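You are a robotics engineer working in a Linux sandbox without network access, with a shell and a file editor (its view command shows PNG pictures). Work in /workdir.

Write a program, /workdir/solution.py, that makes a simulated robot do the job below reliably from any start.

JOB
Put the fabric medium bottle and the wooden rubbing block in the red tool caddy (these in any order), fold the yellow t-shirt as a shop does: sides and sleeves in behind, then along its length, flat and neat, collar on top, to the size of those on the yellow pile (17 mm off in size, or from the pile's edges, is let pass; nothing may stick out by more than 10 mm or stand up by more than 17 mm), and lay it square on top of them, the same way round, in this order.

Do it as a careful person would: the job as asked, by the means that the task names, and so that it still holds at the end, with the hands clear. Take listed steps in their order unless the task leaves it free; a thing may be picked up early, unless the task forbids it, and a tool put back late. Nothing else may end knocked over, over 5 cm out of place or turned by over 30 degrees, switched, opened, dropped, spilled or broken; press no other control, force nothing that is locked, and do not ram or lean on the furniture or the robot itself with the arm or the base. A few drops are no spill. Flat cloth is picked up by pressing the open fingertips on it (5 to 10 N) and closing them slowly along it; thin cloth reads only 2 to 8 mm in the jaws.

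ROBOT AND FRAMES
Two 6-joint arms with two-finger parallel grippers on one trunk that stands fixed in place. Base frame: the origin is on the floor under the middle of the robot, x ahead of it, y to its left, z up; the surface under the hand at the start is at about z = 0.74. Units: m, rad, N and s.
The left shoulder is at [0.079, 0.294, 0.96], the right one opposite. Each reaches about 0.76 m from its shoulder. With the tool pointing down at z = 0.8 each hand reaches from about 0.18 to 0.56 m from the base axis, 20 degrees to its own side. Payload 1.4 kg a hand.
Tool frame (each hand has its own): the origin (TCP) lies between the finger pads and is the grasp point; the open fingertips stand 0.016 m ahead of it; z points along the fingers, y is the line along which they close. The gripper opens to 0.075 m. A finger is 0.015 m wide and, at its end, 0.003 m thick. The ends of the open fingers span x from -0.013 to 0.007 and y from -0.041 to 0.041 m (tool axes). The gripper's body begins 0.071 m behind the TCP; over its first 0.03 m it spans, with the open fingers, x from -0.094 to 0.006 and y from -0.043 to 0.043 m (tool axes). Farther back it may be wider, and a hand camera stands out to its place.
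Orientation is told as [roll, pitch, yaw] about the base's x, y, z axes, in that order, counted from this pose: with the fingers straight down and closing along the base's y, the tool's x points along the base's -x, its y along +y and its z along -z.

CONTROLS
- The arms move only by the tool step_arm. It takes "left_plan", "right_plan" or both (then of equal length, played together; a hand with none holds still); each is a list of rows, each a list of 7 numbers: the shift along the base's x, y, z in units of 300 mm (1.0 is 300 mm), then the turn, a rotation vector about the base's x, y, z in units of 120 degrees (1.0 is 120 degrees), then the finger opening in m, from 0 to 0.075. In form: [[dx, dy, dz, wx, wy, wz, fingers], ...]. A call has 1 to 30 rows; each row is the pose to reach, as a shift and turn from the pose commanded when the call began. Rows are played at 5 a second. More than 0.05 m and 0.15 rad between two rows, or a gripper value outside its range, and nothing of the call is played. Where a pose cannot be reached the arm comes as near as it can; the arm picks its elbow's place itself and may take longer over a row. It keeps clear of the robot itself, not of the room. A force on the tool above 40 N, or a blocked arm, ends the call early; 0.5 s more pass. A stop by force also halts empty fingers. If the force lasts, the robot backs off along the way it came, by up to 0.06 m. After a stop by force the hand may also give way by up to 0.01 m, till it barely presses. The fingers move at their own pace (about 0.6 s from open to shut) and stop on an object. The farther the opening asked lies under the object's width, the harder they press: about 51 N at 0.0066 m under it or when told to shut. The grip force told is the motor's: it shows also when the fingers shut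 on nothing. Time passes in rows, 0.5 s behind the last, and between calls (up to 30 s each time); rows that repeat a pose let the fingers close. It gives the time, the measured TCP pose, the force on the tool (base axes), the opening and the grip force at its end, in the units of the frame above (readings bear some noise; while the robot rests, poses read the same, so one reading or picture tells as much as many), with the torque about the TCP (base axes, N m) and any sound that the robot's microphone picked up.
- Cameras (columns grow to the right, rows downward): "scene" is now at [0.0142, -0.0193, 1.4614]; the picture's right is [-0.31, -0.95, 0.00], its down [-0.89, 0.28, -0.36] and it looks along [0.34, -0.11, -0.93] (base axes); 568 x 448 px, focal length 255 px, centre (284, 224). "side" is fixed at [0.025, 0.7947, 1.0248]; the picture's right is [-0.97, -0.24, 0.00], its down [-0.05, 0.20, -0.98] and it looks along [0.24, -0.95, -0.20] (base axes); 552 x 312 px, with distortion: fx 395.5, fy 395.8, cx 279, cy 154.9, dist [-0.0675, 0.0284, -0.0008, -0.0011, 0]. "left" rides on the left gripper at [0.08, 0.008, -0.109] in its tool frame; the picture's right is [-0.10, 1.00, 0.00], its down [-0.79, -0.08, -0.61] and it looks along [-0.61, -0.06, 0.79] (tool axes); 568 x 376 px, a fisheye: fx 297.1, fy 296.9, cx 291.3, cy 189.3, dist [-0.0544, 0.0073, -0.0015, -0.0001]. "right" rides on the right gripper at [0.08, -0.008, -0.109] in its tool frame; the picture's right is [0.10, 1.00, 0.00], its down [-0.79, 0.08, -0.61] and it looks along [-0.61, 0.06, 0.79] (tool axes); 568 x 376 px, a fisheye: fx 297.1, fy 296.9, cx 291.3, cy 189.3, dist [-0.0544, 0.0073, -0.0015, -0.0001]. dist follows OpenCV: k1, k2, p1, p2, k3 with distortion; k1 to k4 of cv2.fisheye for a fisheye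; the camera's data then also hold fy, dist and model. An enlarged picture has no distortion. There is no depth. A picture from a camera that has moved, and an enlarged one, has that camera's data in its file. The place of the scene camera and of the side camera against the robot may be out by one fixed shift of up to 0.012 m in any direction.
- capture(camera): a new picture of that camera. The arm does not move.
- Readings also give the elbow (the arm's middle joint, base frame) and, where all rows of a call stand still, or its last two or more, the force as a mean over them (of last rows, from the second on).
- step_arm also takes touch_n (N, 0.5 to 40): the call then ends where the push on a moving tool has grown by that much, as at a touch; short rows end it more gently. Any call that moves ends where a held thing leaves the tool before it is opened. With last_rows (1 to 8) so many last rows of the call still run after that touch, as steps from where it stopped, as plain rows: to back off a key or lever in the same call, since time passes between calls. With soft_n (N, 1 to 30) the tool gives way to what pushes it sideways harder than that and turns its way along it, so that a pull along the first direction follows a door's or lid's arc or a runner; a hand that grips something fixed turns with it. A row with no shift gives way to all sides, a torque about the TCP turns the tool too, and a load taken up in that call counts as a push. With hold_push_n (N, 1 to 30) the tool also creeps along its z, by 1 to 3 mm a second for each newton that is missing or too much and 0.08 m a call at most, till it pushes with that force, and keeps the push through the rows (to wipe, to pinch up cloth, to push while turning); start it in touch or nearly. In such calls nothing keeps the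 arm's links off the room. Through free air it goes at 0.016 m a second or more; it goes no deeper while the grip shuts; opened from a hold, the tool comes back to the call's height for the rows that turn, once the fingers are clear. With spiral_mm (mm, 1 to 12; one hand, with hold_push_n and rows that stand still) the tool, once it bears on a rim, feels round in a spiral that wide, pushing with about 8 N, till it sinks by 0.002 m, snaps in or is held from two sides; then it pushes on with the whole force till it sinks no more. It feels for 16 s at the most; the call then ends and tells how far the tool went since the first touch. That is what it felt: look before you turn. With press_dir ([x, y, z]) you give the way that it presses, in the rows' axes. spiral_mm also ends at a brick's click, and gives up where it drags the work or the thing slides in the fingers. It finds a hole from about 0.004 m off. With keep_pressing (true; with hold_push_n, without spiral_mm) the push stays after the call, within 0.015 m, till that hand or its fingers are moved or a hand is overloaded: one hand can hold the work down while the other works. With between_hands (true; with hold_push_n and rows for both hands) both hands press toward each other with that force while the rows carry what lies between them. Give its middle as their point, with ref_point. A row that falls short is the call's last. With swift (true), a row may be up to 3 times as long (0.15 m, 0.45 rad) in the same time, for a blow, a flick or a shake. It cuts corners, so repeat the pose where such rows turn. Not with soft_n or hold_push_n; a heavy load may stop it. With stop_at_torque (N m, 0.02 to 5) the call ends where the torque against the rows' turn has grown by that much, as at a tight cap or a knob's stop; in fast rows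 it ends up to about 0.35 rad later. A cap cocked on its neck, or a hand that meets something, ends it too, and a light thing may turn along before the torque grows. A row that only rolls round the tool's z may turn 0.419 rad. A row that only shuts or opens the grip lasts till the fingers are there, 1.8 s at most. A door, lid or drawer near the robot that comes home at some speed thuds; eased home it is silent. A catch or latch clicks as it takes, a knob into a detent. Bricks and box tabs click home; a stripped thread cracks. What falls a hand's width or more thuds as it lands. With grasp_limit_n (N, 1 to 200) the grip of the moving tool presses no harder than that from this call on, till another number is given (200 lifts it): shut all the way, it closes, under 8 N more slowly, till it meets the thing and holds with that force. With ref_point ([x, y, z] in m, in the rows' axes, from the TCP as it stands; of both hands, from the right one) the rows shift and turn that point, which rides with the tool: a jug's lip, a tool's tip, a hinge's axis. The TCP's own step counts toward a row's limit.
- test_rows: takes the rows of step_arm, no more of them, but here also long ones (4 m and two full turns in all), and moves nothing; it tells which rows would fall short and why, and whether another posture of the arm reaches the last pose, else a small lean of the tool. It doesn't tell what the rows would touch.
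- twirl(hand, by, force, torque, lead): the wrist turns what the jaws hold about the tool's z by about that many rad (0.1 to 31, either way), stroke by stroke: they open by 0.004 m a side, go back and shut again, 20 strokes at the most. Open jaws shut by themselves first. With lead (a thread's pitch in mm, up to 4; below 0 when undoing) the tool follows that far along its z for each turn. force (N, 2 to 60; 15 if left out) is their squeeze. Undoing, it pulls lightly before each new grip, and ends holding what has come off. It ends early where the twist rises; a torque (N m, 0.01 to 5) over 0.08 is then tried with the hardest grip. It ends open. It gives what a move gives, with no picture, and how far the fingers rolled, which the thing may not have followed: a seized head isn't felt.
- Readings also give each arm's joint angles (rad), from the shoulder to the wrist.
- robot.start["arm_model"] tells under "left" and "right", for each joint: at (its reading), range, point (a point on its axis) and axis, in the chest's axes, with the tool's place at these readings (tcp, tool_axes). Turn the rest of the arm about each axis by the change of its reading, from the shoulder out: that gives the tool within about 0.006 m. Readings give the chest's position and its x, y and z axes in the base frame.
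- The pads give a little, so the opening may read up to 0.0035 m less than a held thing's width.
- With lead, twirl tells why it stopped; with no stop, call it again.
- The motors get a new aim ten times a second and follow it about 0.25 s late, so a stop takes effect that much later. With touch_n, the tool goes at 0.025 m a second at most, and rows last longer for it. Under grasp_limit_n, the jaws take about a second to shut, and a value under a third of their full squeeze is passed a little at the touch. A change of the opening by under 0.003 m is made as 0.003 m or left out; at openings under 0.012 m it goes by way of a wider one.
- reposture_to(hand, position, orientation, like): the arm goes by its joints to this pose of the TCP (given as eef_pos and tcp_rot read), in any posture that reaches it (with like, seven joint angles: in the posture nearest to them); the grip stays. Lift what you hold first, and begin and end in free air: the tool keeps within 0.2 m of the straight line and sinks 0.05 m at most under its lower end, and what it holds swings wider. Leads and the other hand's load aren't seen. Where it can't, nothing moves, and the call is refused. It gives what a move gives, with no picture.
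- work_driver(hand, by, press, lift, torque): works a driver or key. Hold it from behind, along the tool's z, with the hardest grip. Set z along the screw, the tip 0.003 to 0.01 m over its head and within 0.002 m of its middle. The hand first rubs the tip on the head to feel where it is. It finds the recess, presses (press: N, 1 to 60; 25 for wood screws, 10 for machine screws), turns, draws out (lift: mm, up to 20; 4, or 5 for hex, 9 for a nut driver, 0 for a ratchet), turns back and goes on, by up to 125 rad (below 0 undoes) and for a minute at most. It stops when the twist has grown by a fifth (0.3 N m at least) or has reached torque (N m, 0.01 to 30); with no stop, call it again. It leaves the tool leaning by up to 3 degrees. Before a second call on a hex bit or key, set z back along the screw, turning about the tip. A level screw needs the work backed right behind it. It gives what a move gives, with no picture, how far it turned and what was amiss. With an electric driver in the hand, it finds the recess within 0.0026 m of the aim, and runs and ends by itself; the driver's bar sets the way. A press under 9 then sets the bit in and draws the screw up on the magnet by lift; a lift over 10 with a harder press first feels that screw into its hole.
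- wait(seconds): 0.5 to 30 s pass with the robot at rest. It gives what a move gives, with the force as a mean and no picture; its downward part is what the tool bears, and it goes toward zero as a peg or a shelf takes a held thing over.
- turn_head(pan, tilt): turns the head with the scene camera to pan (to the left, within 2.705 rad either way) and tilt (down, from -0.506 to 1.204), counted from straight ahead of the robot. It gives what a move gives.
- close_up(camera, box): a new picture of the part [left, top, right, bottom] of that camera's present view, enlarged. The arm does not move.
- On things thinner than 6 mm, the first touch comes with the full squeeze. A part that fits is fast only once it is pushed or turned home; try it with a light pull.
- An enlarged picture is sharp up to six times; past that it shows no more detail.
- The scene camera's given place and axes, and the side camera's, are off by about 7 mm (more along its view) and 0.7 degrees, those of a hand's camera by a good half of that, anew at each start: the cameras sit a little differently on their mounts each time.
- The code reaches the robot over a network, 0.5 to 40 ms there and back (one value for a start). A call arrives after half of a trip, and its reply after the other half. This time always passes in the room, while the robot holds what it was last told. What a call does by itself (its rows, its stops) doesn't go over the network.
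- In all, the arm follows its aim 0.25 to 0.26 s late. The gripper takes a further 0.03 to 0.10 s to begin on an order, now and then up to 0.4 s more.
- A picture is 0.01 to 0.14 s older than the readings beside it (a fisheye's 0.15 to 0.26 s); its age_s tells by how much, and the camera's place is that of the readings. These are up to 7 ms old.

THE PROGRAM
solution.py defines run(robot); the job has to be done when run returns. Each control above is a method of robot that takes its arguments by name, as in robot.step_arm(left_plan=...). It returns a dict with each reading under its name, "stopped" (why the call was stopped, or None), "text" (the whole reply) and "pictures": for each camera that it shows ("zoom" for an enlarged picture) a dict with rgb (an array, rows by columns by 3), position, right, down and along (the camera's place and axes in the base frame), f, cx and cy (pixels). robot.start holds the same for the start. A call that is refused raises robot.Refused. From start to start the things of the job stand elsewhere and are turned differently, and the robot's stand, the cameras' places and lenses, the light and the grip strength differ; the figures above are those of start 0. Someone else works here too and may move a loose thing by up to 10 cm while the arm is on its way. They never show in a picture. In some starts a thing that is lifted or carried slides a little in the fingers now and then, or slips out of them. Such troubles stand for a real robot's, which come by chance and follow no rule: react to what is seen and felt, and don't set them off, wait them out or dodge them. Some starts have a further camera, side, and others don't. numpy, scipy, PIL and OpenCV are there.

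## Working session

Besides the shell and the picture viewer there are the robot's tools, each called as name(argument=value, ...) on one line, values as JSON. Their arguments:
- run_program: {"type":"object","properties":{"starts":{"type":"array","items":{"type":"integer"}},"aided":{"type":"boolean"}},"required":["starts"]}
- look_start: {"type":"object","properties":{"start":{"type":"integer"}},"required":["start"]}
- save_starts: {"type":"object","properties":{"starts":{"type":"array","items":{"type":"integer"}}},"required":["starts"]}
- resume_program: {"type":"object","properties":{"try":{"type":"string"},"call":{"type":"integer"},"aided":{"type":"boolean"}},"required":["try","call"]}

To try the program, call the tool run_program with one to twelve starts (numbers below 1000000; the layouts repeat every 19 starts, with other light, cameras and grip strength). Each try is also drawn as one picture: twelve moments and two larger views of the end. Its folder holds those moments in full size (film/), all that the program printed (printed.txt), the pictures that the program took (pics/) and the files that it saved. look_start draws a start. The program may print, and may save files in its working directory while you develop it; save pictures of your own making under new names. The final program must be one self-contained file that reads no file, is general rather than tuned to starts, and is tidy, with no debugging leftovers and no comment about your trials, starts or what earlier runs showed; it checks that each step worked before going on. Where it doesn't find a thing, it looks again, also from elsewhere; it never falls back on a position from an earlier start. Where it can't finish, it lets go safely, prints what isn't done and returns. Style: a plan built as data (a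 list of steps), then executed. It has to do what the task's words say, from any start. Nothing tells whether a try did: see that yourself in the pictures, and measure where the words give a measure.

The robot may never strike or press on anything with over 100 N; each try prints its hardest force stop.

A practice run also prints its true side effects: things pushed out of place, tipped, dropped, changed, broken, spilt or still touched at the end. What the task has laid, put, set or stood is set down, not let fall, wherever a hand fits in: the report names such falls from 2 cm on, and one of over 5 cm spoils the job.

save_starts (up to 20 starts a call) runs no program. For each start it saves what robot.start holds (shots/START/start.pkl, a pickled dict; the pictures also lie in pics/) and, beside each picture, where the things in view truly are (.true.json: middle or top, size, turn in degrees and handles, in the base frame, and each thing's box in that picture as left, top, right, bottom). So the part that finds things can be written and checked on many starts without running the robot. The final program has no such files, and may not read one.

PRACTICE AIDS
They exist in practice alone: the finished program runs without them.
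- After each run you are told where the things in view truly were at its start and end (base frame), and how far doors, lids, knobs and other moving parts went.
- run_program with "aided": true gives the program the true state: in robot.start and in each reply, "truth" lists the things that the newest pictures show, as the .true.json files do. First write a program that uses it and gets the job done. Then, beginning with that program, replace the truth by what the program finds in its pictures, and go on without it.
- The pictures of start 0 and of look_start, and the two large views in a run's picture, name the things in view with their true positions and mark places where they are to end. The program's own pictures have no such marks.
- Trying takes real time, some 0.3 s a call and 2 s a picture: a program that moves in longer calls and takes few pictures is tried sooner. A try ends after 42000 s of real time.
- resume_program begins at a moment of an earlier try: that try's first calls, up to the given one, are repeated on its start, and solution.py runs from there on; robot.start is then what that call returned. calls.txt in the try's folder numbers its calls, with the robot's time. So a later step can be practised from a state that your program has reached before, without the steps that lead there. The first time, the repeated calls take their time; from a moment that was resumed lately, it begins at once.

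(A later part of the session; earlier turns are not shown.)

View /workdir/dev/t.png

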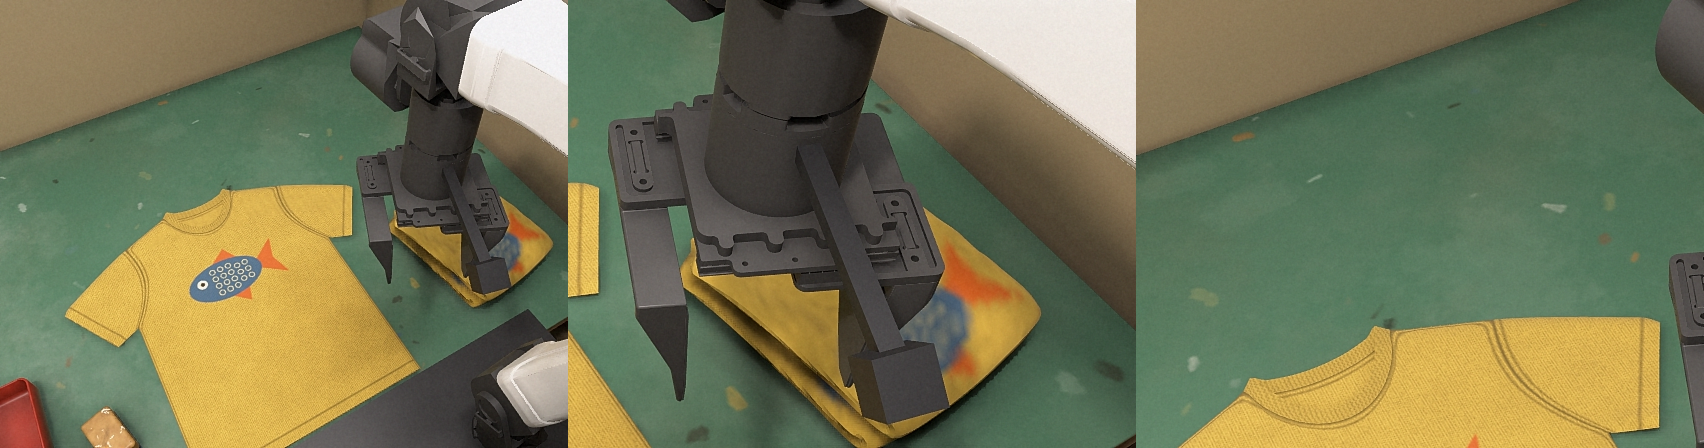

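```bash
cd /workdir; cat > dev/kin0.py <<'E'
import pickle, numpy as np
from scipy.spatial.transform import Rotation as Rot
np.set_printoptions(precision=4,suppress=True,linewidth=150)
for s in (0,7,14):
  d=pickle.load(open(f'shots/{s}/start.pkl','rb'))
  for side in ('left','right'):
    m=d['arm_model'][side]
    P=np.array(m['point']);A=np.array(m['axis']);at=np.array(m['at'])
    tcp=np.array(m['tcp']);R=np.array(m['tool_axes']).T
    ref=np.array([0,0,0,np.pi/2,np.pi/2,np.pi/2,0])
    for j in range(7):
        if j==2: continue
        r=Rot.from_rotvec(A[j]/np.linalg.norm(A[j])*(ref[j]-at[j])).as_matrix()
        for k in range(j+1,7):
            P[k]=P[j]+r@(P[k]-P[j]);A[k]=r@A[k]
        tcp=P[j]+r@(tcp-P[j]);R=r@R
    if s==0: print(side);print(np.hstack([P,A]))
    print(tcp);print(R.T.ravel())
E
python3 dev/kin0.py; python3 -c "import mujoco" ; which gcc g++ cc clang; python3 -c "import numba"; pip list 2>/dev/null | head -30
```

```text
left
[[ 0.06    0.3    -0.0409  0.      0.     -1.    ]
 [ 0.08    0.3    -0.      0.      1.      0.    ]
 [ 0.08    0.3    -0.      0.      0.      0.    ]
 [ 0.08    0.3     0.264   0.      1.     -0.    ]
 [ 0.325   0.3     0.324   0.      1.     -0.    ]
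 [ 0.3645  0.2999  0.2499  1.     -0.0001 -0.0001]
 [ 0.3251  0.3     0.2147  0.     -0.      1.0001]]
[0.281  0.3    0.0837]
[-1.      0.     -0.      0.0001  1.      0.0001 -0.      0.     -1.0001]
right
[[ 0.06   -0.3    -0.0409  0.      0.      1.    ]
 [ 0.0799 -0.3     0.      0.0001  1.      0.    ]
 [ 0.0799 -0.3     0.      0.      0.      0.    ]
 [ 0.08   -0.3     0.264   0.0001  1.      0.    ]
 [ 0.325  -0.3     0.324   0.0001  1.      0.    ]
 [ 0.3645 -0.3     0.2501 -1.      0.0001  0.0001]
 [ 0.3249 -0.3     0.2147 -0.0001  0.     -1.    ]]
[ 0.281  -0.2999  0.0838]
[-1.      0.0001  0.0001  0.0001  1.      0.0001 -0.0001  0.     -1.    ]
[0.281  0.3001 0.0837]
[-1.     -0.0001  0.0001 -0.0001  1.      0.     -0.0001  0.     -1.    ]
[ 0.281  -0.3     0.0837]
[-1.     -0.0001 -0.0001 -0.      1.     -0.      0.0001  0.0001 -1.    ]
[0.281  0.2999 0.0837]
[-1.     -0.0001  0.     -0.0001  1.     -0.      0.     -0.     -1.    ]
[ 0.281  -0.2999  0.0836]
[-1.     -0.      0.0001 -0.0001  1.      0.     -0.0001  0.     -1.    ]which: no gcc in (/usr/local/sbin:/usr/local/bin:/usr/sbin:/usr/bin:/sbin:/bin)
which: no g++ in (/usr/local/sbin:/usr/local/bin:/usr/sbin:/usr/bin:/sbin:/bin)
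which: no cc in (/usr/local/sbin:/usr/local/bin:/usr/sbin:/usr/bin:/sbin:/bin)
which: no clang in (/usr/local/sbin:/usr/local/bin:/usr/sbin:/usr/bin:/sbin:/bin)
Traceback (most recent call last):
  File "<string>", line 1, in <module>
    import numba
ModuleNotFoundError: No module named 'numba'
```

```bash
cd /workdir; python3 -c "import mujoco; print(mujoco.__version__)"; python3 --version
```

```text
3.10.0
Python 3.13.15
```

```bash
cd /workdir; cat > dev/kin.py <<'E'
import numpy as np
from scipy.spatial.transform import Rotation as Rot
DOWN=np.diag([-1.,1.,-1.])
def rot(yaw=0.,pitch=0.,roll=0.):
    """yaw about base z; pitch>0 leans finger tips outward (toward tool's body side)"""
    return (Rot.from_euler('z',yaw)*Rot.from_euler('y',-pitch)*Rot.from_euler('x',roll)).as_matrix()@DOWN
LO=np.array([-2.583,-1.536,0.035,-1.536,0.035,-2.059]);HI=np.array([3.019,2.059,3.054,1.536,3.107,2.059])
def ik(side,p,R):
    s=1 if side=='left' else -1
    w=np.asarray(p)+R@np.array([-0.044,0,-0.1663])-np.array([0.06,0.3*s,0.96])
    az=np.arctan2(w[1],w[0]); r=np.hypot(w[0],w[1])-0.02
    M=Rot.from_euler('z',-az).as_matrix()@R@DOWN
    # M = Ry(a) Rx(b) Rz(c)
    a,b,c=Rot.from_matrix(M).as_euler('YXZ')
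    r4=r+0.074*np.sin(a); z4=w[2]+0.074*np.cos(a)
    L1=0.264;L2=np.hypot(0.245,0.06);d=np.hypot(r4,z4)
    slack=L1+L2-d
    ce=np.clip((d*d-L1*L1-L2*L2)/(2*L1*L2),-1,1);e=np.arccos(ce)
    q2=np.arctan2(r4,z4)-np.arctan2(L2*np.sin(e),L1+L2*np.cos(e))
    q3=e+np.arctan2(0.06,0.245)
    q4=a+np.pi-q2-q3
    q=np.array([-s*az,q2,q3,q4,np.pi/2+s*b,s*c])
    return q,slack,float(min((q-LO).min(),(HI-q).min()))
if __name__=='__main__':
    import pickle
    d=pickle.load(open('shots/0/start.pkl','rb'))
    for side in('left','right'):
        R=Rot.from_euler('xyz',d[side+'_tcp_rot']).as_matrix()@DOWN
        print(ik(side,d[side+'_eef_pos'],R),d[side+'_joint angles'])
    # reach map: max x for each y, for tool yaw/pitch
    print('right hand, z=0.756; x range per y')
    for yaw,pitch in [(0,0),(0,20),(0,35),(90,0),(90,25),(90,-25),(-90,0),(-90,25),(-90,-25),(180,0),(180,-30),(45,30),(30,35)]:
        out=[]
        for y in np.arange(-0.7,0.31,0.1):
            ok=[x for x in np.arange(0.15,0.85,0.005) if (lambda r:r[1]>0.008 and r[2]>0.03)(ik('right',[x,y,0.756],rot(np.radians(yaw),np.radians(pitch))))]
            out.append('%.2f-%.2f'%(min(ok),max(ok)) if ok else '    -    ')
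        print('%4d %3d '%(yaw,pitch),' '.join(out))
    print('         ',' '.join('%9.1f'%y for y in np.arange(-0.7,0.31,0.1)))
E
python3 dev/kin.py
```

```text
(array([0.29760419, 0.25202623, 1.55470666, 1.32612141, 1.57650963,
       0.28759423]), np.float64(0.10748799977676304), 0.20987858545546256) [0.298, 0.251, 0.0, 1.557, 1.325, 1.576, 0.288]
(array([0.80485293, 0.36935667, 1.4062393 , 1.36035491, 1.57226958,
       0.79584127]), np.float64(0.08523626452698907), 0.17564508500528353) [0.805, 0.37, 0.0, 1.407, 1.36, 1.573, 0.796]
right hand, z=0.756; x range per y
   0   0  0.15-0.36 0.15-0.45 0.15-0.50 0.15-0.53 0.15-0.54 0.15-0.53 0.15-0.50 0.15-0.45 0.15-0.36 0.15-0.18     -    
   0  20  0.15-0.44 0.15-0.53 0.15-0.59 0.15-0.62 0.21-0.63 0.15-0.62 0.15-0.59 0.15-0.53 0.15-0.44 0.15-0.27     -    
   0  35  0.15-0.51 0.15-0.60 0.15-0.65 0.23-0.68 0.28-0.69 0.23-0.68 0.15-0.65 0.15-0.60 0.15-0.51 0.15-0.34     -    
  90   0      -         -     0.38-0.56 0.18-0.58 0.16-0.59 0.15-0.57 0.15-0.53 0.15-0.46 0.15-0.34     -         -    
  90  25      -         -         -     0.36-0.56 0.15-0.58 0.17-0.59 0.15-0.57 0.15-0.53 0.15-0.47 0.15-0.35     -    
  90 -25      -     0.49-0.57 0.27-0.59 0.17-0.59 0.15-0.57 0.15-0.53 0.15-0.46 0.15-0.35     -         -         -    
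 -90   0  0.15-0.34 0.15-0.46 0.15-0.53 0.15-0.57 0.16-0.59 0.18-0.58 0.38-0.56     -         -         -         -    
 -90  25  0.15-0.47 0.15-0.53 0.15-0.57 0.17-0.59 0.15-0.58 0.36-0.56     -         -         -         -         -    
 -90 -25      -     0.15-0.35 0.15-0.46 0.15-0.53 0.15-0.57 0.17-0.59 0.27-0.59 0.49-0.57     -         -         -    
 180   0  0.15-0.30 0.15-0.25 0.15-0.20 0.15-0.15     -     0.15-0.15 0.15-0.20 0.15-0.25 0.15-0.30 0.15-0.27     -    
 180 -30  0.15-0.35 0.15-0.31 0.15-0.27 0.15-0.15     -     0.15-0.15 0.15-0.27 0.15-0.31 0.15-0.35 0.15-0.39     -    
  45  30  0.27-0.38 0.23-0.51 0.19-0.58 0.15-0.62 0.22-0.64 0.22-0.65 0.15-0.63 0.15-0.59 0.15-0.52 0.15-0.41     -    
  30  35  0.18-0.43 0.16-0.55 0.15-0.62 0.15-0.66 0.26-0.68 0.25-0.67 0.15-0.65 0.15-0.61 0.15-0.54 0.15-0.43     -    
               -0.7      -0.6      -0.5      -0.4      -0.3      -0.2      -0.1      -0.0       0.1       0.2       0.3
```

```bash
cd /workdir; cat > dev/lib.py <<'E'
import numpy as np, time
from scipy.spatial.transform import Rotation as Rot, Slerp
from kin import *
np.set_printoptions(precision=4,suppress=True,linewidth=150)
D=np.radians
SIDES=('left','right')
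class Bot:
    def __init__(s,robot,state=None):
        s.r=robot; s.last=robot.start; s.n=0
        s.cmd={h:s.pose(h) for h in SIDES}
        s.w={h:min(0.075,s.last[h+'_width']) for h in SIDES}
        s.t0=time.time()
    def pose(s,h):
        return np.array(s.last[h+'_eef_pos']),Rot.from_euler('xyz',s.last[h+'_tcp_rot']).as_matrix()@DOWN
    def rows(s,h,path):
        p0,R0=s.cmd[h]
        return [list((p-p0)/0.3)+list(Rot.from_matrix(R@R0.T).as_rotvec()/D(120))+[float(w)] for p,R,w in path]
    def say(s,tag,hs=SIDES):
        l=s.last
        for h in hs:
            p,R=s.pose(h)
            print(f"{tag} t={l['clock']} rt={time.time()-s.t0:.0f} {h} p={p} err={np.round((p-s.cmd[h][0])*1000,1)} rerr={np.round(np.degrees(Rot.from_matrix(R@s.cmd[h][1].T).as_rotvec()),1)} F={l[h+'_wrist_force']} w={l[h+'_width']} g={l[h+'_gripper_force']} stop={l['stopped']}")
    def play(s,paths,tag='',**kw):
        n=len(next(iter(paths.values())))
        k=-(-n//30); size=-(-n//k)
        for i in range(0,n,size):
            a={h+'_plan':s.rows(h,p[i:i+size]) for h,p in paths.items()}
            s.last=s.r.step_arm(**a,**kw)
            for h,p in paths.items():
                q=p[i:i+size][-1]; s.cmd[h]=(np.array(q[0]),q[1]); s.w[h]=q[2]
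            s.say(tag,paths)
            extra=[t for t in s.last['text'].split('\n') if not t.startswith(('clock','left_','right_','chest','head')) and 'joints allow' not in t]
            if extra: print('   ',extra)
            if s.last['stopped'] or 'hold_push_n' in kw or any('out of reach' in e for e in extra):
                for h in paths: s.cmd[h]=s.pose(h)
                return False
        return True
    def line(s,ways,speed=0.04,turn=0.12,nmin=1):
        """ways: {hand:[(p,R,w),...]} way points (None keeps) -> equal-length paths"""
        cur={h:(s.cmd[h][0],s.cmd[h][1],s.w[h]) for h in ways}
        out={h:[] for h in ways}
        for k in range(len(next(iter(ways.values())))):
            nxt={}
            n=nmin
            for h in ways:
                w=tuple(ways[h][k])+(None,)*3
                nxt[h]=(np.array(w[0],float) if w[0] is not None else cur[h][0], w[1] if w[1] is not None else cur[h][1], w[2] if w[2] is not None else cur[h][2])
                n=max(n,int(np.ceil(np.linalg.norm(nxt[h][0]-cur[h][0])/speed-1e-9)),int(np.ceil(Rot.from_matrix(nxt[h][1]@cur[h][1].T).magnitude()/turn-1e-9)))
            for h in ways:
                rv=Rot.from_matrix(nxt[h][1]@cur[h][1].T).as_rotvec()
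                for i in range(1,n+1):
                    f=i/n
                    out[h].append((cur[h][0]+f*(nxt[h][0]-cur[h][0]),Rot.from_rotvec(rv*f).as_matrix()@cur[h][1],cur[h][2]+f*(nxt[h][2]-cur[h][2])))
            cur=nxt
        return out
    def go(s,tag='',speed=0.04,turn=0.12,nmin=1,kw={},**ways):
        ways={h:(w if isinstance(w,list) else [w]) for h,w in ways.items()}
        return s.play(s.line(ways,speed,turn,nmin),tag,**kw)
    def cap(s,c):
        r=s.r.capture(camera=c); s.truth=r.get('truth'); return r['pictures'][c]
    def zoom(s,c,box):
        r=s.r.close_up(camera=c,box=[int(v) for v in box]); return r['pictures']['zoom']
    def shirt(s):
        for t in s.truth or []:
            if t['name']=='yellow t-shirt': return t
E
cat > solution.py <<'E'
import sys; sys.path.insert(0,'/workdir/dev')
from lib import *
def run(robot):
    b=Bot(robot)
    b.go('go',left=([0.40,0.15,0.90],rot(D(-80),D(30)),0.075),right=([0.30,-0.235,0.80],rot(0),0.04))
    b.go('down',speed=0.005,right=([0.30,-0.235,0.745],),kw=dict(touch_n=5))
    b.cap('right'); b.cap('left')
    b.go('press',nmin=4,right=(None,),kw=dict(hold_push_n=7))
    b.go('close',nmin=10,right=(None,None,0.0),kw=dict(hold_push_n=7))
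    b.cap('right'); b.cap('left')
    p=b.cmd['right'][0]
    for z in (0.80,0.87,0.98):
        b.go('lift',speed=0.02,right=([p[0]+0.03,p[1],z],rot(0)))
        b.cap('left'); b.cap('side'); print(b.shirt())
    b.cap('scene')
    b.go('lay',speed=0.02,right=[([p[0]+0.2,p[1],0.95],rot(0)),([p[0]+0.2,p[1]-0.05,0.77],rot(0))])
    b.cap('left'); b.cap('side'); print(b.shirt())
    b.go('open',nmin=4,right=[(None,None,0.04),([p[0]+0.2,p[1]-0.05,0.9],)])
    b.cap('left'); b.cap('side');b.cap('scene'); print(b.shirt())
E
cat > dev/sheet.py <<'E'
import sys,glob,cv2,numpy as np,os
run=sys.argv[1]; 
if not os.path.isdir(run): run=sorted(glob.glob('/workdir/runs/%s*'%run))[-1]
cols=int(sys.argv[2]) if len(sys.argv)>2 else 3
sel=sys.argv[3:]
fs=[f for f in sorted(glob.glob(run+'/pics/*.png')) if not os.path.basename(f).startswith('000')]
if sel: fs=[f for f in fs if any(s in os.path.basename(f) for s in sel)]
W=min(568,1700//cols);H=int(W*0.72)
ims=[]
for f in fs:
    im=cv2.imread(f);k=min(W/im.shape[1],H/im.shape[0]);im=cv2.resize(im,None,fx=k,fy=k,interpolation=cv2.INTER_AREA)
    o=np.zeros((H,W,3),np.uint8);o[:im.shape[0],:im.shape[1]]=im[:H,:W]
    cv2.putText(o,os.path.basename(f)[:-4],(3,15),0,0.5,(255,255,255),1);ims.append(o)
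while len(ims)%cols: ims.append(ims[0]*0)
cv2.imwrite('/workdir/dev/t.png',np.vstack([np.hstack(ims[i:i+cols]) for i in range(0,len(ims),cols)]))
print(len(fs))
E
```

```text
(no output)
```

run_program(starts=[0], aided=true)

```text
start 0: the program ran to its end; ended at 30 s after 25 calls; force stops 0; side effects: none; picture: runs/004_start0/film.png
truly, at the start (base frame, m): fabric medium bottle middle [0.211, 0.114, 0.79], turned -95.0 degrees; tool caddy top [0.348, 0.245, 0.744], turned -90.0 degrees; wooden rubbing block middle [0.313, 0.108, 0.757], turned -74.0 degrees; yellow t-shirt middle [0.424, -0.14, 0.742], its own corners (two of the hem, then the upper outer ends) [[0.193, 0.027, 0.742], [0.193, -0.306, 0.742], [0.539, -0.392, 0.743], [0.539, 0.112, 0.743]], the middle of its top edge [0.627, -0.14, 0.742], 100% lying open; red tool caddy middle [0.348, 0.245, 0.76], turned -90.0 degrees
truly, at the end (base frame, m): fabric medium bottle middle [0.211, 0.114, 0.79], turned -95.0 degrees; tool caddy top [0.348, 0.245, 0.744], turned -90.0 degrees; wooden rubbing block middle [0.313, 0.108, 0.757], turned -74.0 degrees; yellow t-shirt middle [0.482, -0.191, 0.756], its own corners (two of the hem, then the upper outer ends) [[0.387, -0.318, 0.753], [0.474, -0.241, 0.796], [0.403, -0.302, 0.748], [0.445, 0.028, 0.742]], the middle of its top edge [0.55, -0.199, 0.742], 40% lying open; red tool caddy middle [0.348, 0.245, 0.76], turned -90.0 degrees; folded yellow t-shirt middle [0.338, -0.506, 0.771], turned -80.0 degrees; folded yellow t-shirt middle [0.349, -0.494, 0.75], turned -83.0 degrees
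 -1.5 -0.3] F=[0.3, 0.9, -3.9] w=0.0032 g=20.7 stop=None
{'name': 'yellow t-shirt', 'centre': [0.424, -0.147, 0.746], 'corners': [[0.183, -0.013, 0.75], [0.244, -0.289, 0.742], [0.638, -0.199, 0.742], [0.515, 0.112, 0.743]], 'top_z': 0.793, 'own_corners': [[0.183, -0.013, 0.75], [0.244, -0.289, 0.742], [0.524, -0.392, 0.741], [0.525, 0.105, 0.742]], 'lies_open': 0.94, 'neck': [0.621, -0.144, 0.742]}
lift t=17.8 rt=381 right p=[ 0.3323 -0.2329  0.8644] err=[ 5.   1.5 -5.6] rerr=[ 0.3 -1.6 -0.3] F=[0.9, 1.4, -3.0] w=0.0035 g=21.3 stop=None
{'name': 'yellow t-shirt', 'centre': [0.426, -0.152, 0.761], 'corners': [[0.188, -0.06, 0.753], [0.496, -0.389, 0.743], [0.637, -0.2, 0.742], [0.503, 0.106, 0.743]], 'top_z': 0.862, 'own_corners': [[0.188, -0.06, 0.753], [0.292, -0.262, 0.768], [0.508, -0.384, 0.742], [0.514, 0.1, 0.743]], 'lies_open': 0.85, 'neck': [0.62, -0.146, 0.742]}
lift t=19.7 rt=421 right p=[ 0.3341 -0.2324  0.9744] err=[ 6.8  2.  -5.6] rerr=[ 0.3 -1.6 -0.2] F=[0.6, 0.7, -2.9] w=0.0035 g=20.6 stop=None
{'name': 'yellow t-shirt', 'centre': [0.39, -0.191, 0.807], 'corners': [[0.235, -0.247, 0.752], [0.344, -0.32, 0.741], [0.574, -0.15, 0.742], [0.438, 0.036, 0.743]], 'top_z': 0.972, 'own_corners': [[0.235, -0.247, 0.752], [0.288, -0.277, 0.883], [0.344, -0.32, 0.741], [0.45, 0.032, 0.743]], 'lies_open': 0.51, 'neck': [0.548, -0.2, 0.742]}
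lay t=22.2 rt=472 right p=[ 0.5027 -0.2299  0.9461] err=[  5.4  54.5 176.1] rerr=[ 0.9 -6.7 -0.3] F=[-10.8, -1.6, -7.5] w=0.0035 g=21.1 stop=None
    ['right hand out of reach, approached as far as the arm can: row 9 (row 9: joint 4 at its end (1 is at the shoulder); short by 0.02 m and 0.0 rad)']
{'name': 'yellow t-shirt', 'centre': [0.465, -0.195, 0.793], 'corners': [[0.381, -0.312, 0.742], [0.532, -0.274, 0.75], [0.53, -0.049, 0.741], [0.432, 0.031, 0.743]], 'top_z': 0.943, 'own_corners': [[0.383, -0.311, 0.753], [0.452, -0.261, 0.848], [0.396, -0.294, 0.747], [0.445, 0.028, 0.742]], 'lies_open': 0.36, 'neck': [0.55, -0.199, 0.742]}
open t=29.4 rt=610 right p=[ 0.4712 -0.2893  0.9022] err=[-26.1  -4.9   2.2] rerr=[-1.   6.8 -0.1] F=[10.0, -0.3, 1.3] w=0.0405 g=0.2 stop=None
{'name': 'yellow t-shirt', 'centre': [0.482, -0.191, 0.756], 'corners': [[0.369, -0.054, 0.745], [0.384, -0.319, 0.742], [0.597, -0.27, 0.749], [0.445, 0.028, 0.742]], 'top_z': 0.806, 'own_corners': [[0.387, -0.318, 0.753], [0.474, -0.241, 0.796], [0.403, -0.302, 0.748], [0.445, 0.028, 0.742]], 'lies_open': 0.4, 'neck': [0.55, -0.199, 0.742]}
```

```bash
cd /workdir; grep -v "^{" runs/004_start0/printed.txt; python3 dev/sheet.py 004 4
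```

```text
go t=3.2 rt=6 left p=[0.3969 0.1533 0.8997] err=[-3.1  3.3 -0.3] rerr=[0.8 1.1 1.6] F=[-1.0, -0.5, 2.8] w=0.0751 g=0.0 stop=None
go t=3.2 rt=6 right p=[ 0.2981 -0.2363  0.8031] err=[-1.9 -1.3  3.1] rerr=[-0.6  0.4 -1.1] F=[0.2, -0.1, 1.7] w=0.04 g=0.0 stop=None
down t=6.0 rt=29 right p=[ 0.2987 -0.2357  0.7571] err=[-1.3 -0.7 12.1] rerr=[-0.5  0.6 -0.1] F=[-1.7, -1.6, 2.2] w=0.04 g=0.1 stop=stopped in row 11 (right hand): the force on the tool changed by as much as was asked; the commanded pose now lies on the row's line, as far along as the tool got
    ["stopped in row 11 (right hand): the force on the tool changed by as much as was asked; the commanded pose now lies on the row's line, as far along as the tool got"]
press t=7.5 rt=74 right p=[ 0.2986 -0.2359  0.756 ] err=[-0.1 -0.2 -1.1] rerr=[ 0.1 -0.2 -0.1] F=[0.3, -1.4, 12.2] w=0.04 g=0.0 stop=None
close t=15.1 rt=296 right p=[ 0.2973 -0.2344  0.7559] err=[-1.3  1.5 -0.1] rerr=[ 0.8  0.4 -0.1] F=[-2.2, 0.6, 9.2] w=0.0035 g=20.8 stop=None
lift t=16.4 rt=333 right p=[ 0.331  -0.2324  0.7947] err=[ 3.7  2.  -5.3] rerr=[ 0.4 -1.5 -0.3] F=[0.3, 0.9, -3.9] w=0.0032 g=20.7 stop=None
lift t=17.8 rt=381 right p=[ 0.3323 -0.2329  0.8644] err=[ 5.   1.5 -5.6] rerr=[ 0.3 -1.6 -0.3] F=[0.9, 1.4, -3.0] w=0.0035 g=21.3 stop=None
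lift t=19.7 rt=421 right p=[ 0.3341 -0.2324  0.9744] err=[ 6.8  2.  -5.6] rerr=[ 0.3 -1.6 -0.2] F=[0.6, 0.7, -2.9] w=0.0035 g=20.6 stop=None
lay t=22.2 rt=472 right p=[ 0.5027 -0.2299  0.9461] err=[  5.4  54.5 176.1] rerr=[ 0.9 -6.7 -0.3] F=[-10.8, -1.6, -7.5] w=0.0035 g=21.1 stop=None
    ['right hand out of reach, approached as far as the arm can: row 9 (row 9: joint 4 at its end (1 is at the shoulder); short by 0.02 m and 0.0 rad)']
open t=29.4 rt=610 right p=[ 0.4712 -0.2893  0.9022] err=[-26.1  -4.9   2.2] rerr=[-1.   6.8 -0.1] F=[10.0, -0.3, 1.3] w=0.0405 g=0.2 stop=None
16
```

View /workdir/dev/t.png

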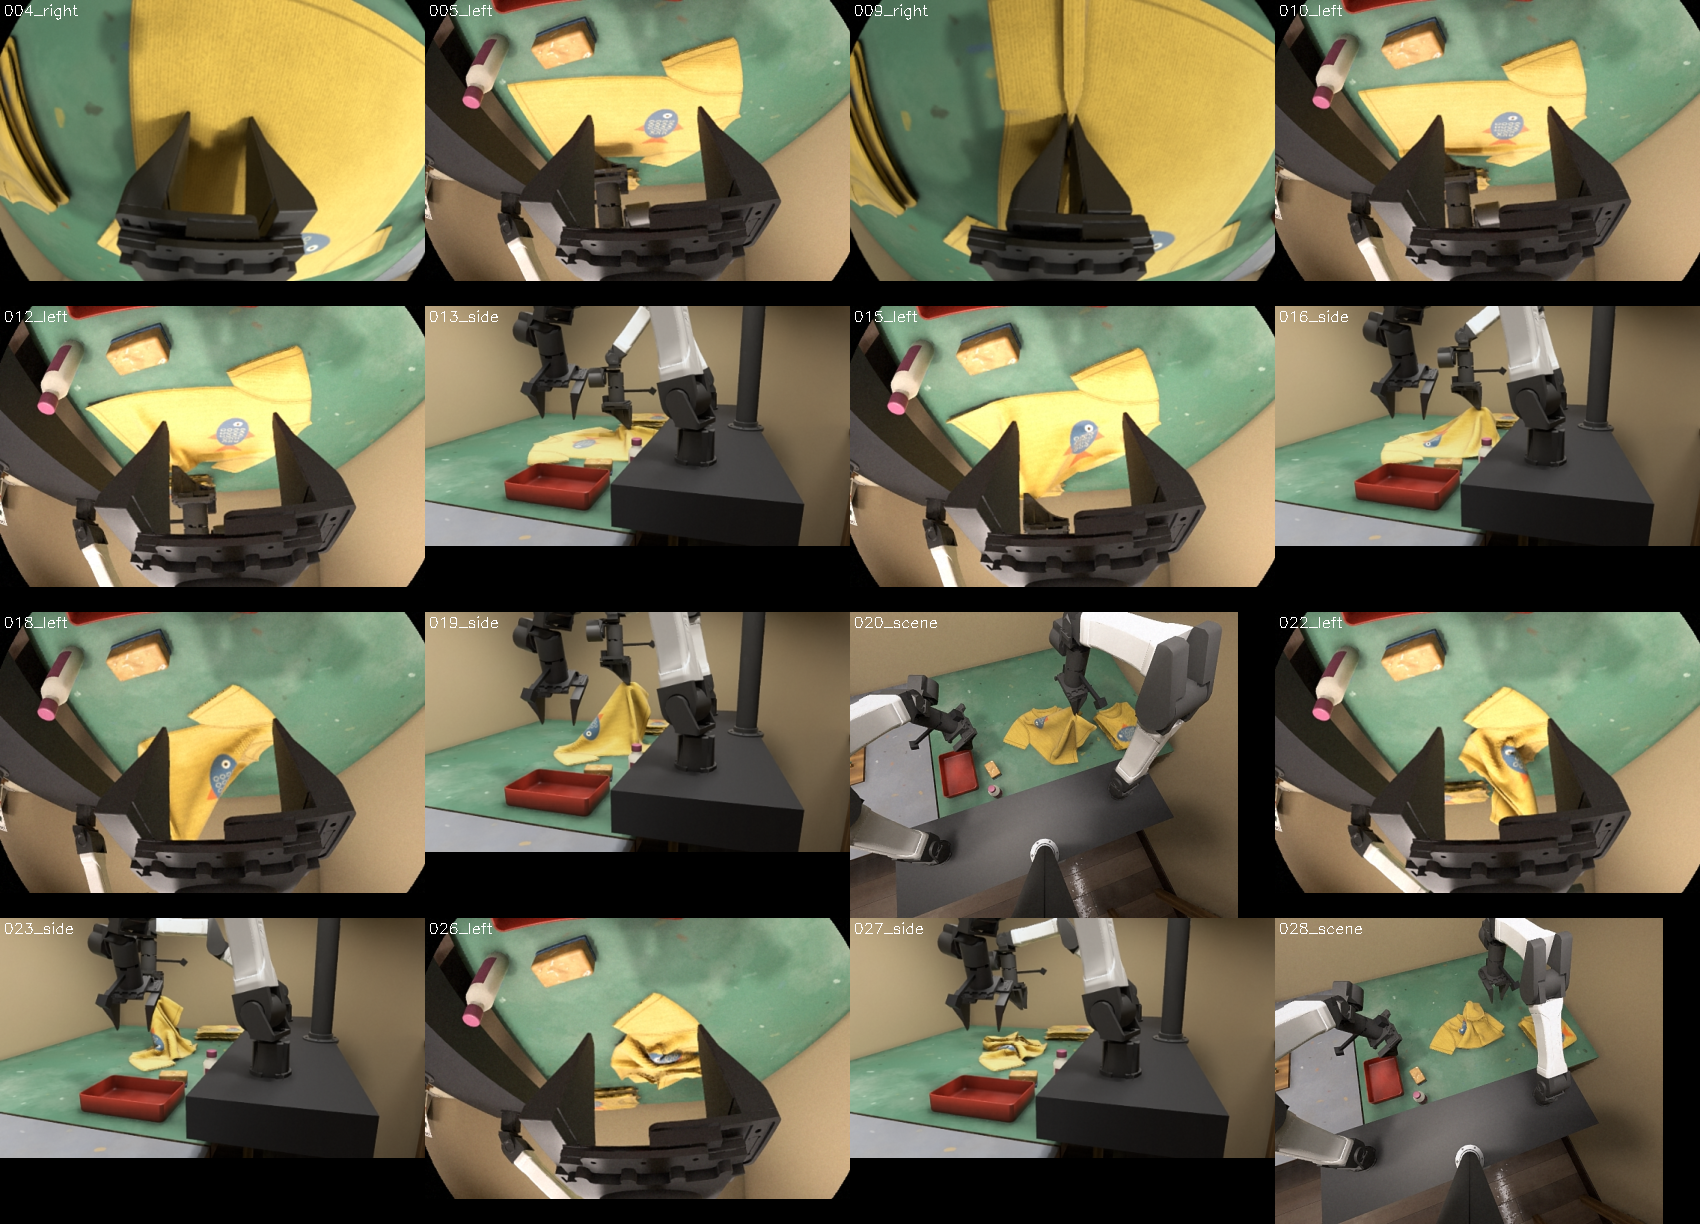

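```bash
cd /workdir; python3 -c "
import cv2,numpy as np
p='runs/004_start0/pics/'
a=cv2.resize(cv2.imread(p+'009_right.png')[0:300,100:450],None,fx=2.2,fy=2.2,interpolation=cv2.INTER_CUBIC)
b=cv2.resize(cv2.imread(p+'020_scene.png')[110:240,215:370],(780,660),interpolation=cv2.INTER_CUBIC)
c=cv2.resize(cv2.imread(p+'022_left.png')[80:300,180:440],(770,660),interpolation=cv2.INTER_CUBIC)
d=cv2.resize(cv2.imread(p+'026_left.png')[70:260,210:435],(780,660),interpolation=cv2.INTER_CUBIC)
cv2.imwrite('dev/t.png',np.vstack([np.hstack([a,b]),np.hstack([c,d])]))"; grep "^{" runs/004_start0/printed.txt | head -1 ; ls -la runs/004_start0/; uptime
```

```text
{'name': 'yellow t-shirt', 'centre': [0.424, -0.147, 0.746], 'corners': [[0.183, -0.013, 0.75], [0.244, -0.289, 0.742], [0.638, -0.199, 0.742], [0.515, 0.112, 0.743]], 'top_z': 0.793, 'own_corners': [[0.183, -0.013, 0.75], [0.244, -0.289, 0.742], [0.524, -0.392, 0.741], [0.525, 0.105, 0.742]], 'lies_open': 0.94, 'neck': [0.621, -0.144, 0.742]}
total 1048
drwxr-xr-x 4 agent agent    4096 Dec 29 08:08 .
drwxr-xr-x 5 agent agent    4096 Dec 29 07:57 ..
-rw-r--r-- 1 agent agent     445 Jan  1  1970 calls.txt
drwxr-xr-x 2 agent agent    4096 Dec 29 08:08 film
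-rw-r--r-- 1 agent agent 1043135 Jan  1  1970 film.png
drwxr-xr-x 2 agent agent    4096 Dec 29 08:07 pics
-rw-r--r-- 1 agent agent    3592 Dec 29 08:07 printed.txt
-rw-r--r-- 1 agent agent     966 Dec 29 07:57 solution.py
 08:10:13 up 26 min,  0 users,  load average: 0.08, 0.06, 0.02
```

View /workdir/dev/t.png

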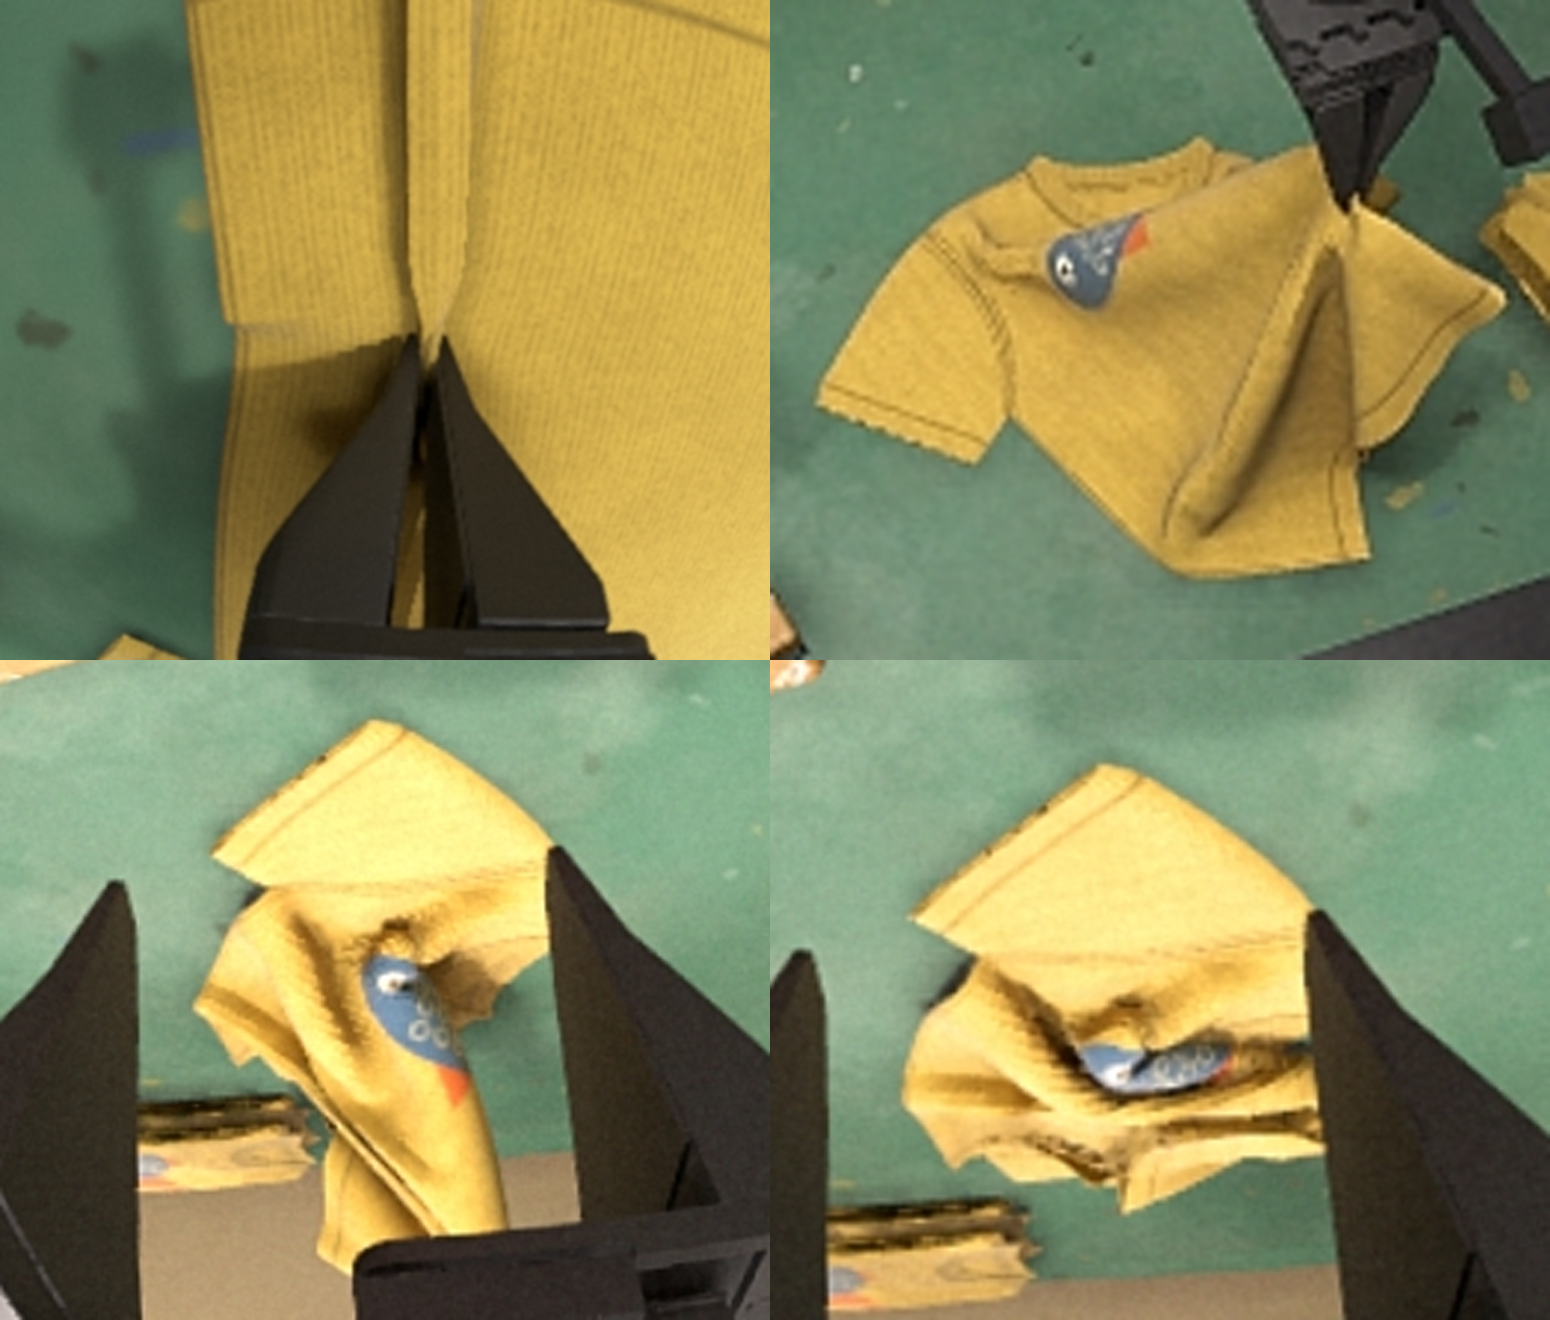

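```bash
cd /workdir; cat > dev/cam.py <<'E'
import numpy as np, cv2, json
def load(png):
    d=json.load(open(png[:-4]+'.json')); d={k:(np.array(v) if isinstance(v,list) else v) for k,v in d.items()}
    d['rgb']=cv2.imread(png)[:,:,::-1].copy(); return d
def project(c,P):
    Q=(np.asarray(P,float)-c['position'])@np.array([c['right'],c['down'],c['along']]).T
    x,y,z=Q[...,0],Q[...,1],Q[...,2]
    m=c.get('model')
    if m=='fisheye':
        r=np.hypot(x,y)+1e-12;t=np.arctan2(r,z);k=c['dist'];t2=t*t
        s=t*(1+t2*(k[0]+t2*(k[1]+t2*(k[2]+t2*k[3]))))/r; s=np.where(t<1.5,s,1e3/r);a,b=x*s,y*s
    else:
        z=np.maximum(z,1e-4);a,b=x/z,y/z
        if m=='radial':
            k=c['dist'];r2=a*a+b*b;g=1+k[0]*r2+k[1]*r2*r2
            a,b=a*g+2*k[2]*a*b+k[3]*(r2+2*a*a),b*g+k[2]*(r2+2*b*b)+2*k[3]*a*b
    return np.stack([c['cx']+c['f']*a,c['cy']+c.get('fy',c['f'])*b],-1)
def ortho(c,x0,x1,y0,y1,z=0.742,res=0.002):
    X,Y=np.meshgrid(np.arange(x1,x0,-res),np.arange(y1,y0,-res),indexing='ij')
    uv=project(c,np.stack([X,Y,np.full_like(X,z)],-1)).astype(np.float32)-0.5
    return cv2.remap(c['rgb'],uv[...,0],uv[...,1],cv2.INTER_LINEAR)
def grid(im,x1,y1,res,step=0.1):
    im=im.copy()
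    for x in np.arange(np.floor(x1/step)*step,x1-im.shape[0]*res,-step):
        r=int(round((x1-x)/res));im[r:r+1,::3]=255;cv2.putText(im,'%.2f'%x,(0,r-2),0,0.4,(255,255,255),1)
    for y in np.arange(np.floor(y1/step)*step,y1-im.shape[1]*res,-step):
        r=int(round((y1-y)/res));im[::3,r:r+1]=255;cv2.putText(im,'%.2f'%y,(r+2,10),0,0.4,(255,255,255),1)
    return im
E
python3 -c "
import sys;sys.path.insert(0,'dev')
from cam import *
o=[grid(ortho(load(f'shots/{i}/pics/000_scene.png'),0,1.3,-1.0,0.6),1.3,0.6,0.002) for i in (14,18)]
cv2.imwrite('dev/t.png',np.hstack(o)[:,:,::-1])"
```

```text
(no output)
```

View /workdir/dev/t.png

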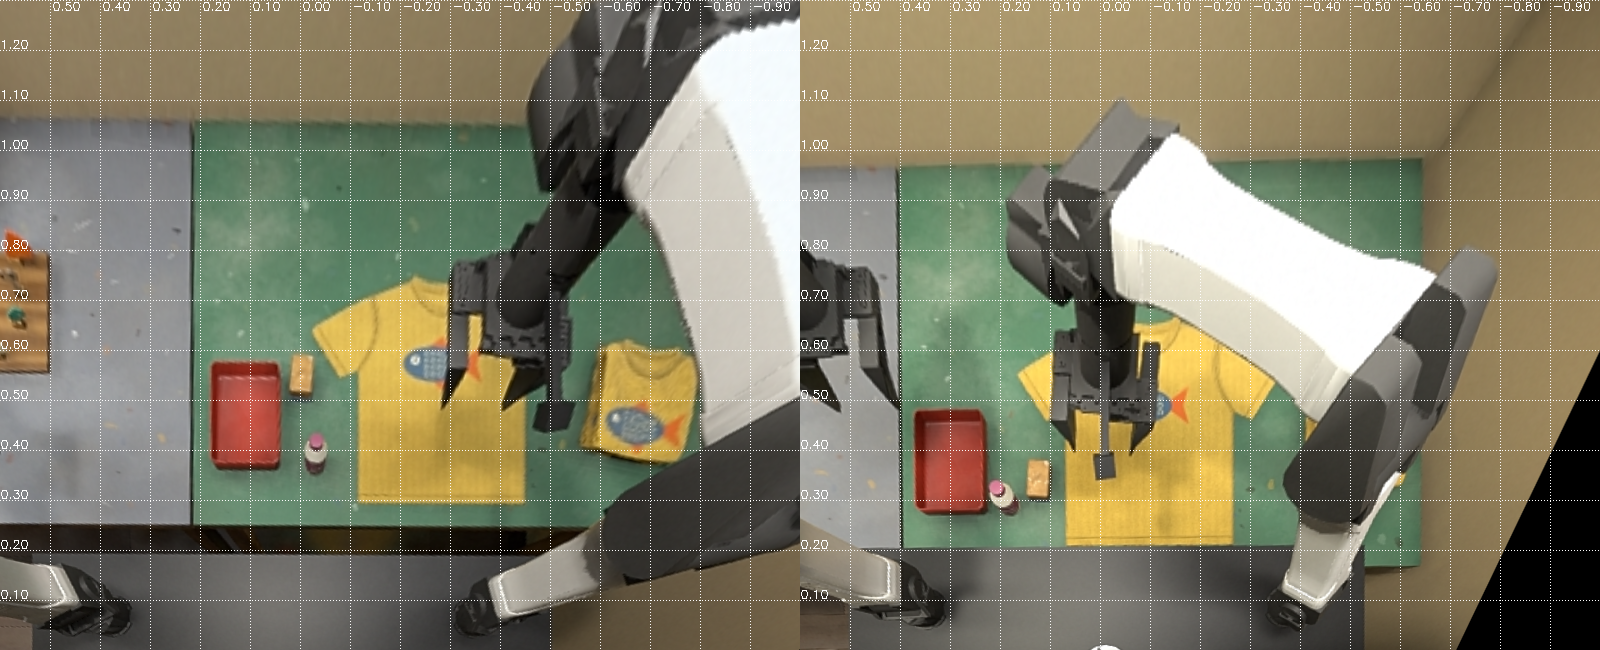

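```bash
cd /workdir; python3 -c "
import sys;sys.path.insert(0,'dev')
from kin import *
D=np.radians
for p,y,pt in [([0.42,-0.36,1.2],-10,75),([0.40,-0.36,1.15],-10,65),([0.36,-0.38,1.12],-15,60)]:
    print(ik('right',p,rot(D(y),D(pt))))
"
cat > solution.py <<'E'
import sys; sys.path.insert(0,'/workdir/dev')
from lib import *
import json
def run(robot):
    t=time.time()
    b=Bot(robot)
    b.go('go',left=([0.38,0.42,1.12],rot(D(15),D(60)),0.075),right=([0.40,-0.36,1.17],rot(D(-10),D(68)),0.075))
    robot.turn_head(pan=0.0,tilt=1.0)
    c=b.cap('scene')
    json.dump(b.truth,open('truth.json','w'))
    from cam import project
    sh=b.shirt(); x0,yc=sh['own_corners'][0][0],sh['centre'][1]
    for box in ([x0-0.05,x0+0.5,yc-0.3,yc+0.3],[x0-0.02,x0+0.35,yc-0.55,yc-0.2],[x0-0.05,x0+0.3,yc+0.15,yc+0.5]):
        uv=project(c,[[x,y,z] for x in box[:2] for y in box[2:] for z in (0.74,0.8)])
        b.zoom('scene',list(np.maximum(uv.min(0),0))+list(np.minimum(uv.max(0),[568,448])))
    print(t,time.time())
E
```

```text
(array([-0.1586566 , -0.41330122,  1.80395357,  0.44197487,  1.58613164,
        0.00410942]), np.float64(0.1498315806100048), 1.0940251264863599)
(array([-1.74758538e-01, -4.26305390e-01,  1.86792357e+00,  5.65510474e-01,
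        1.57059185e+00, -9.53480403e-05]), np.float64(0.16164228337097647), 0.9704895264015916)
(array([-2.59827401e-01, -5.21456316e-01,  1.97037031e+00,  6.45481948e-01,
        1.57250412e+00,  9.85994122e-04]), np.float64(0.18130553561541485), 0.8905180523199228)
```

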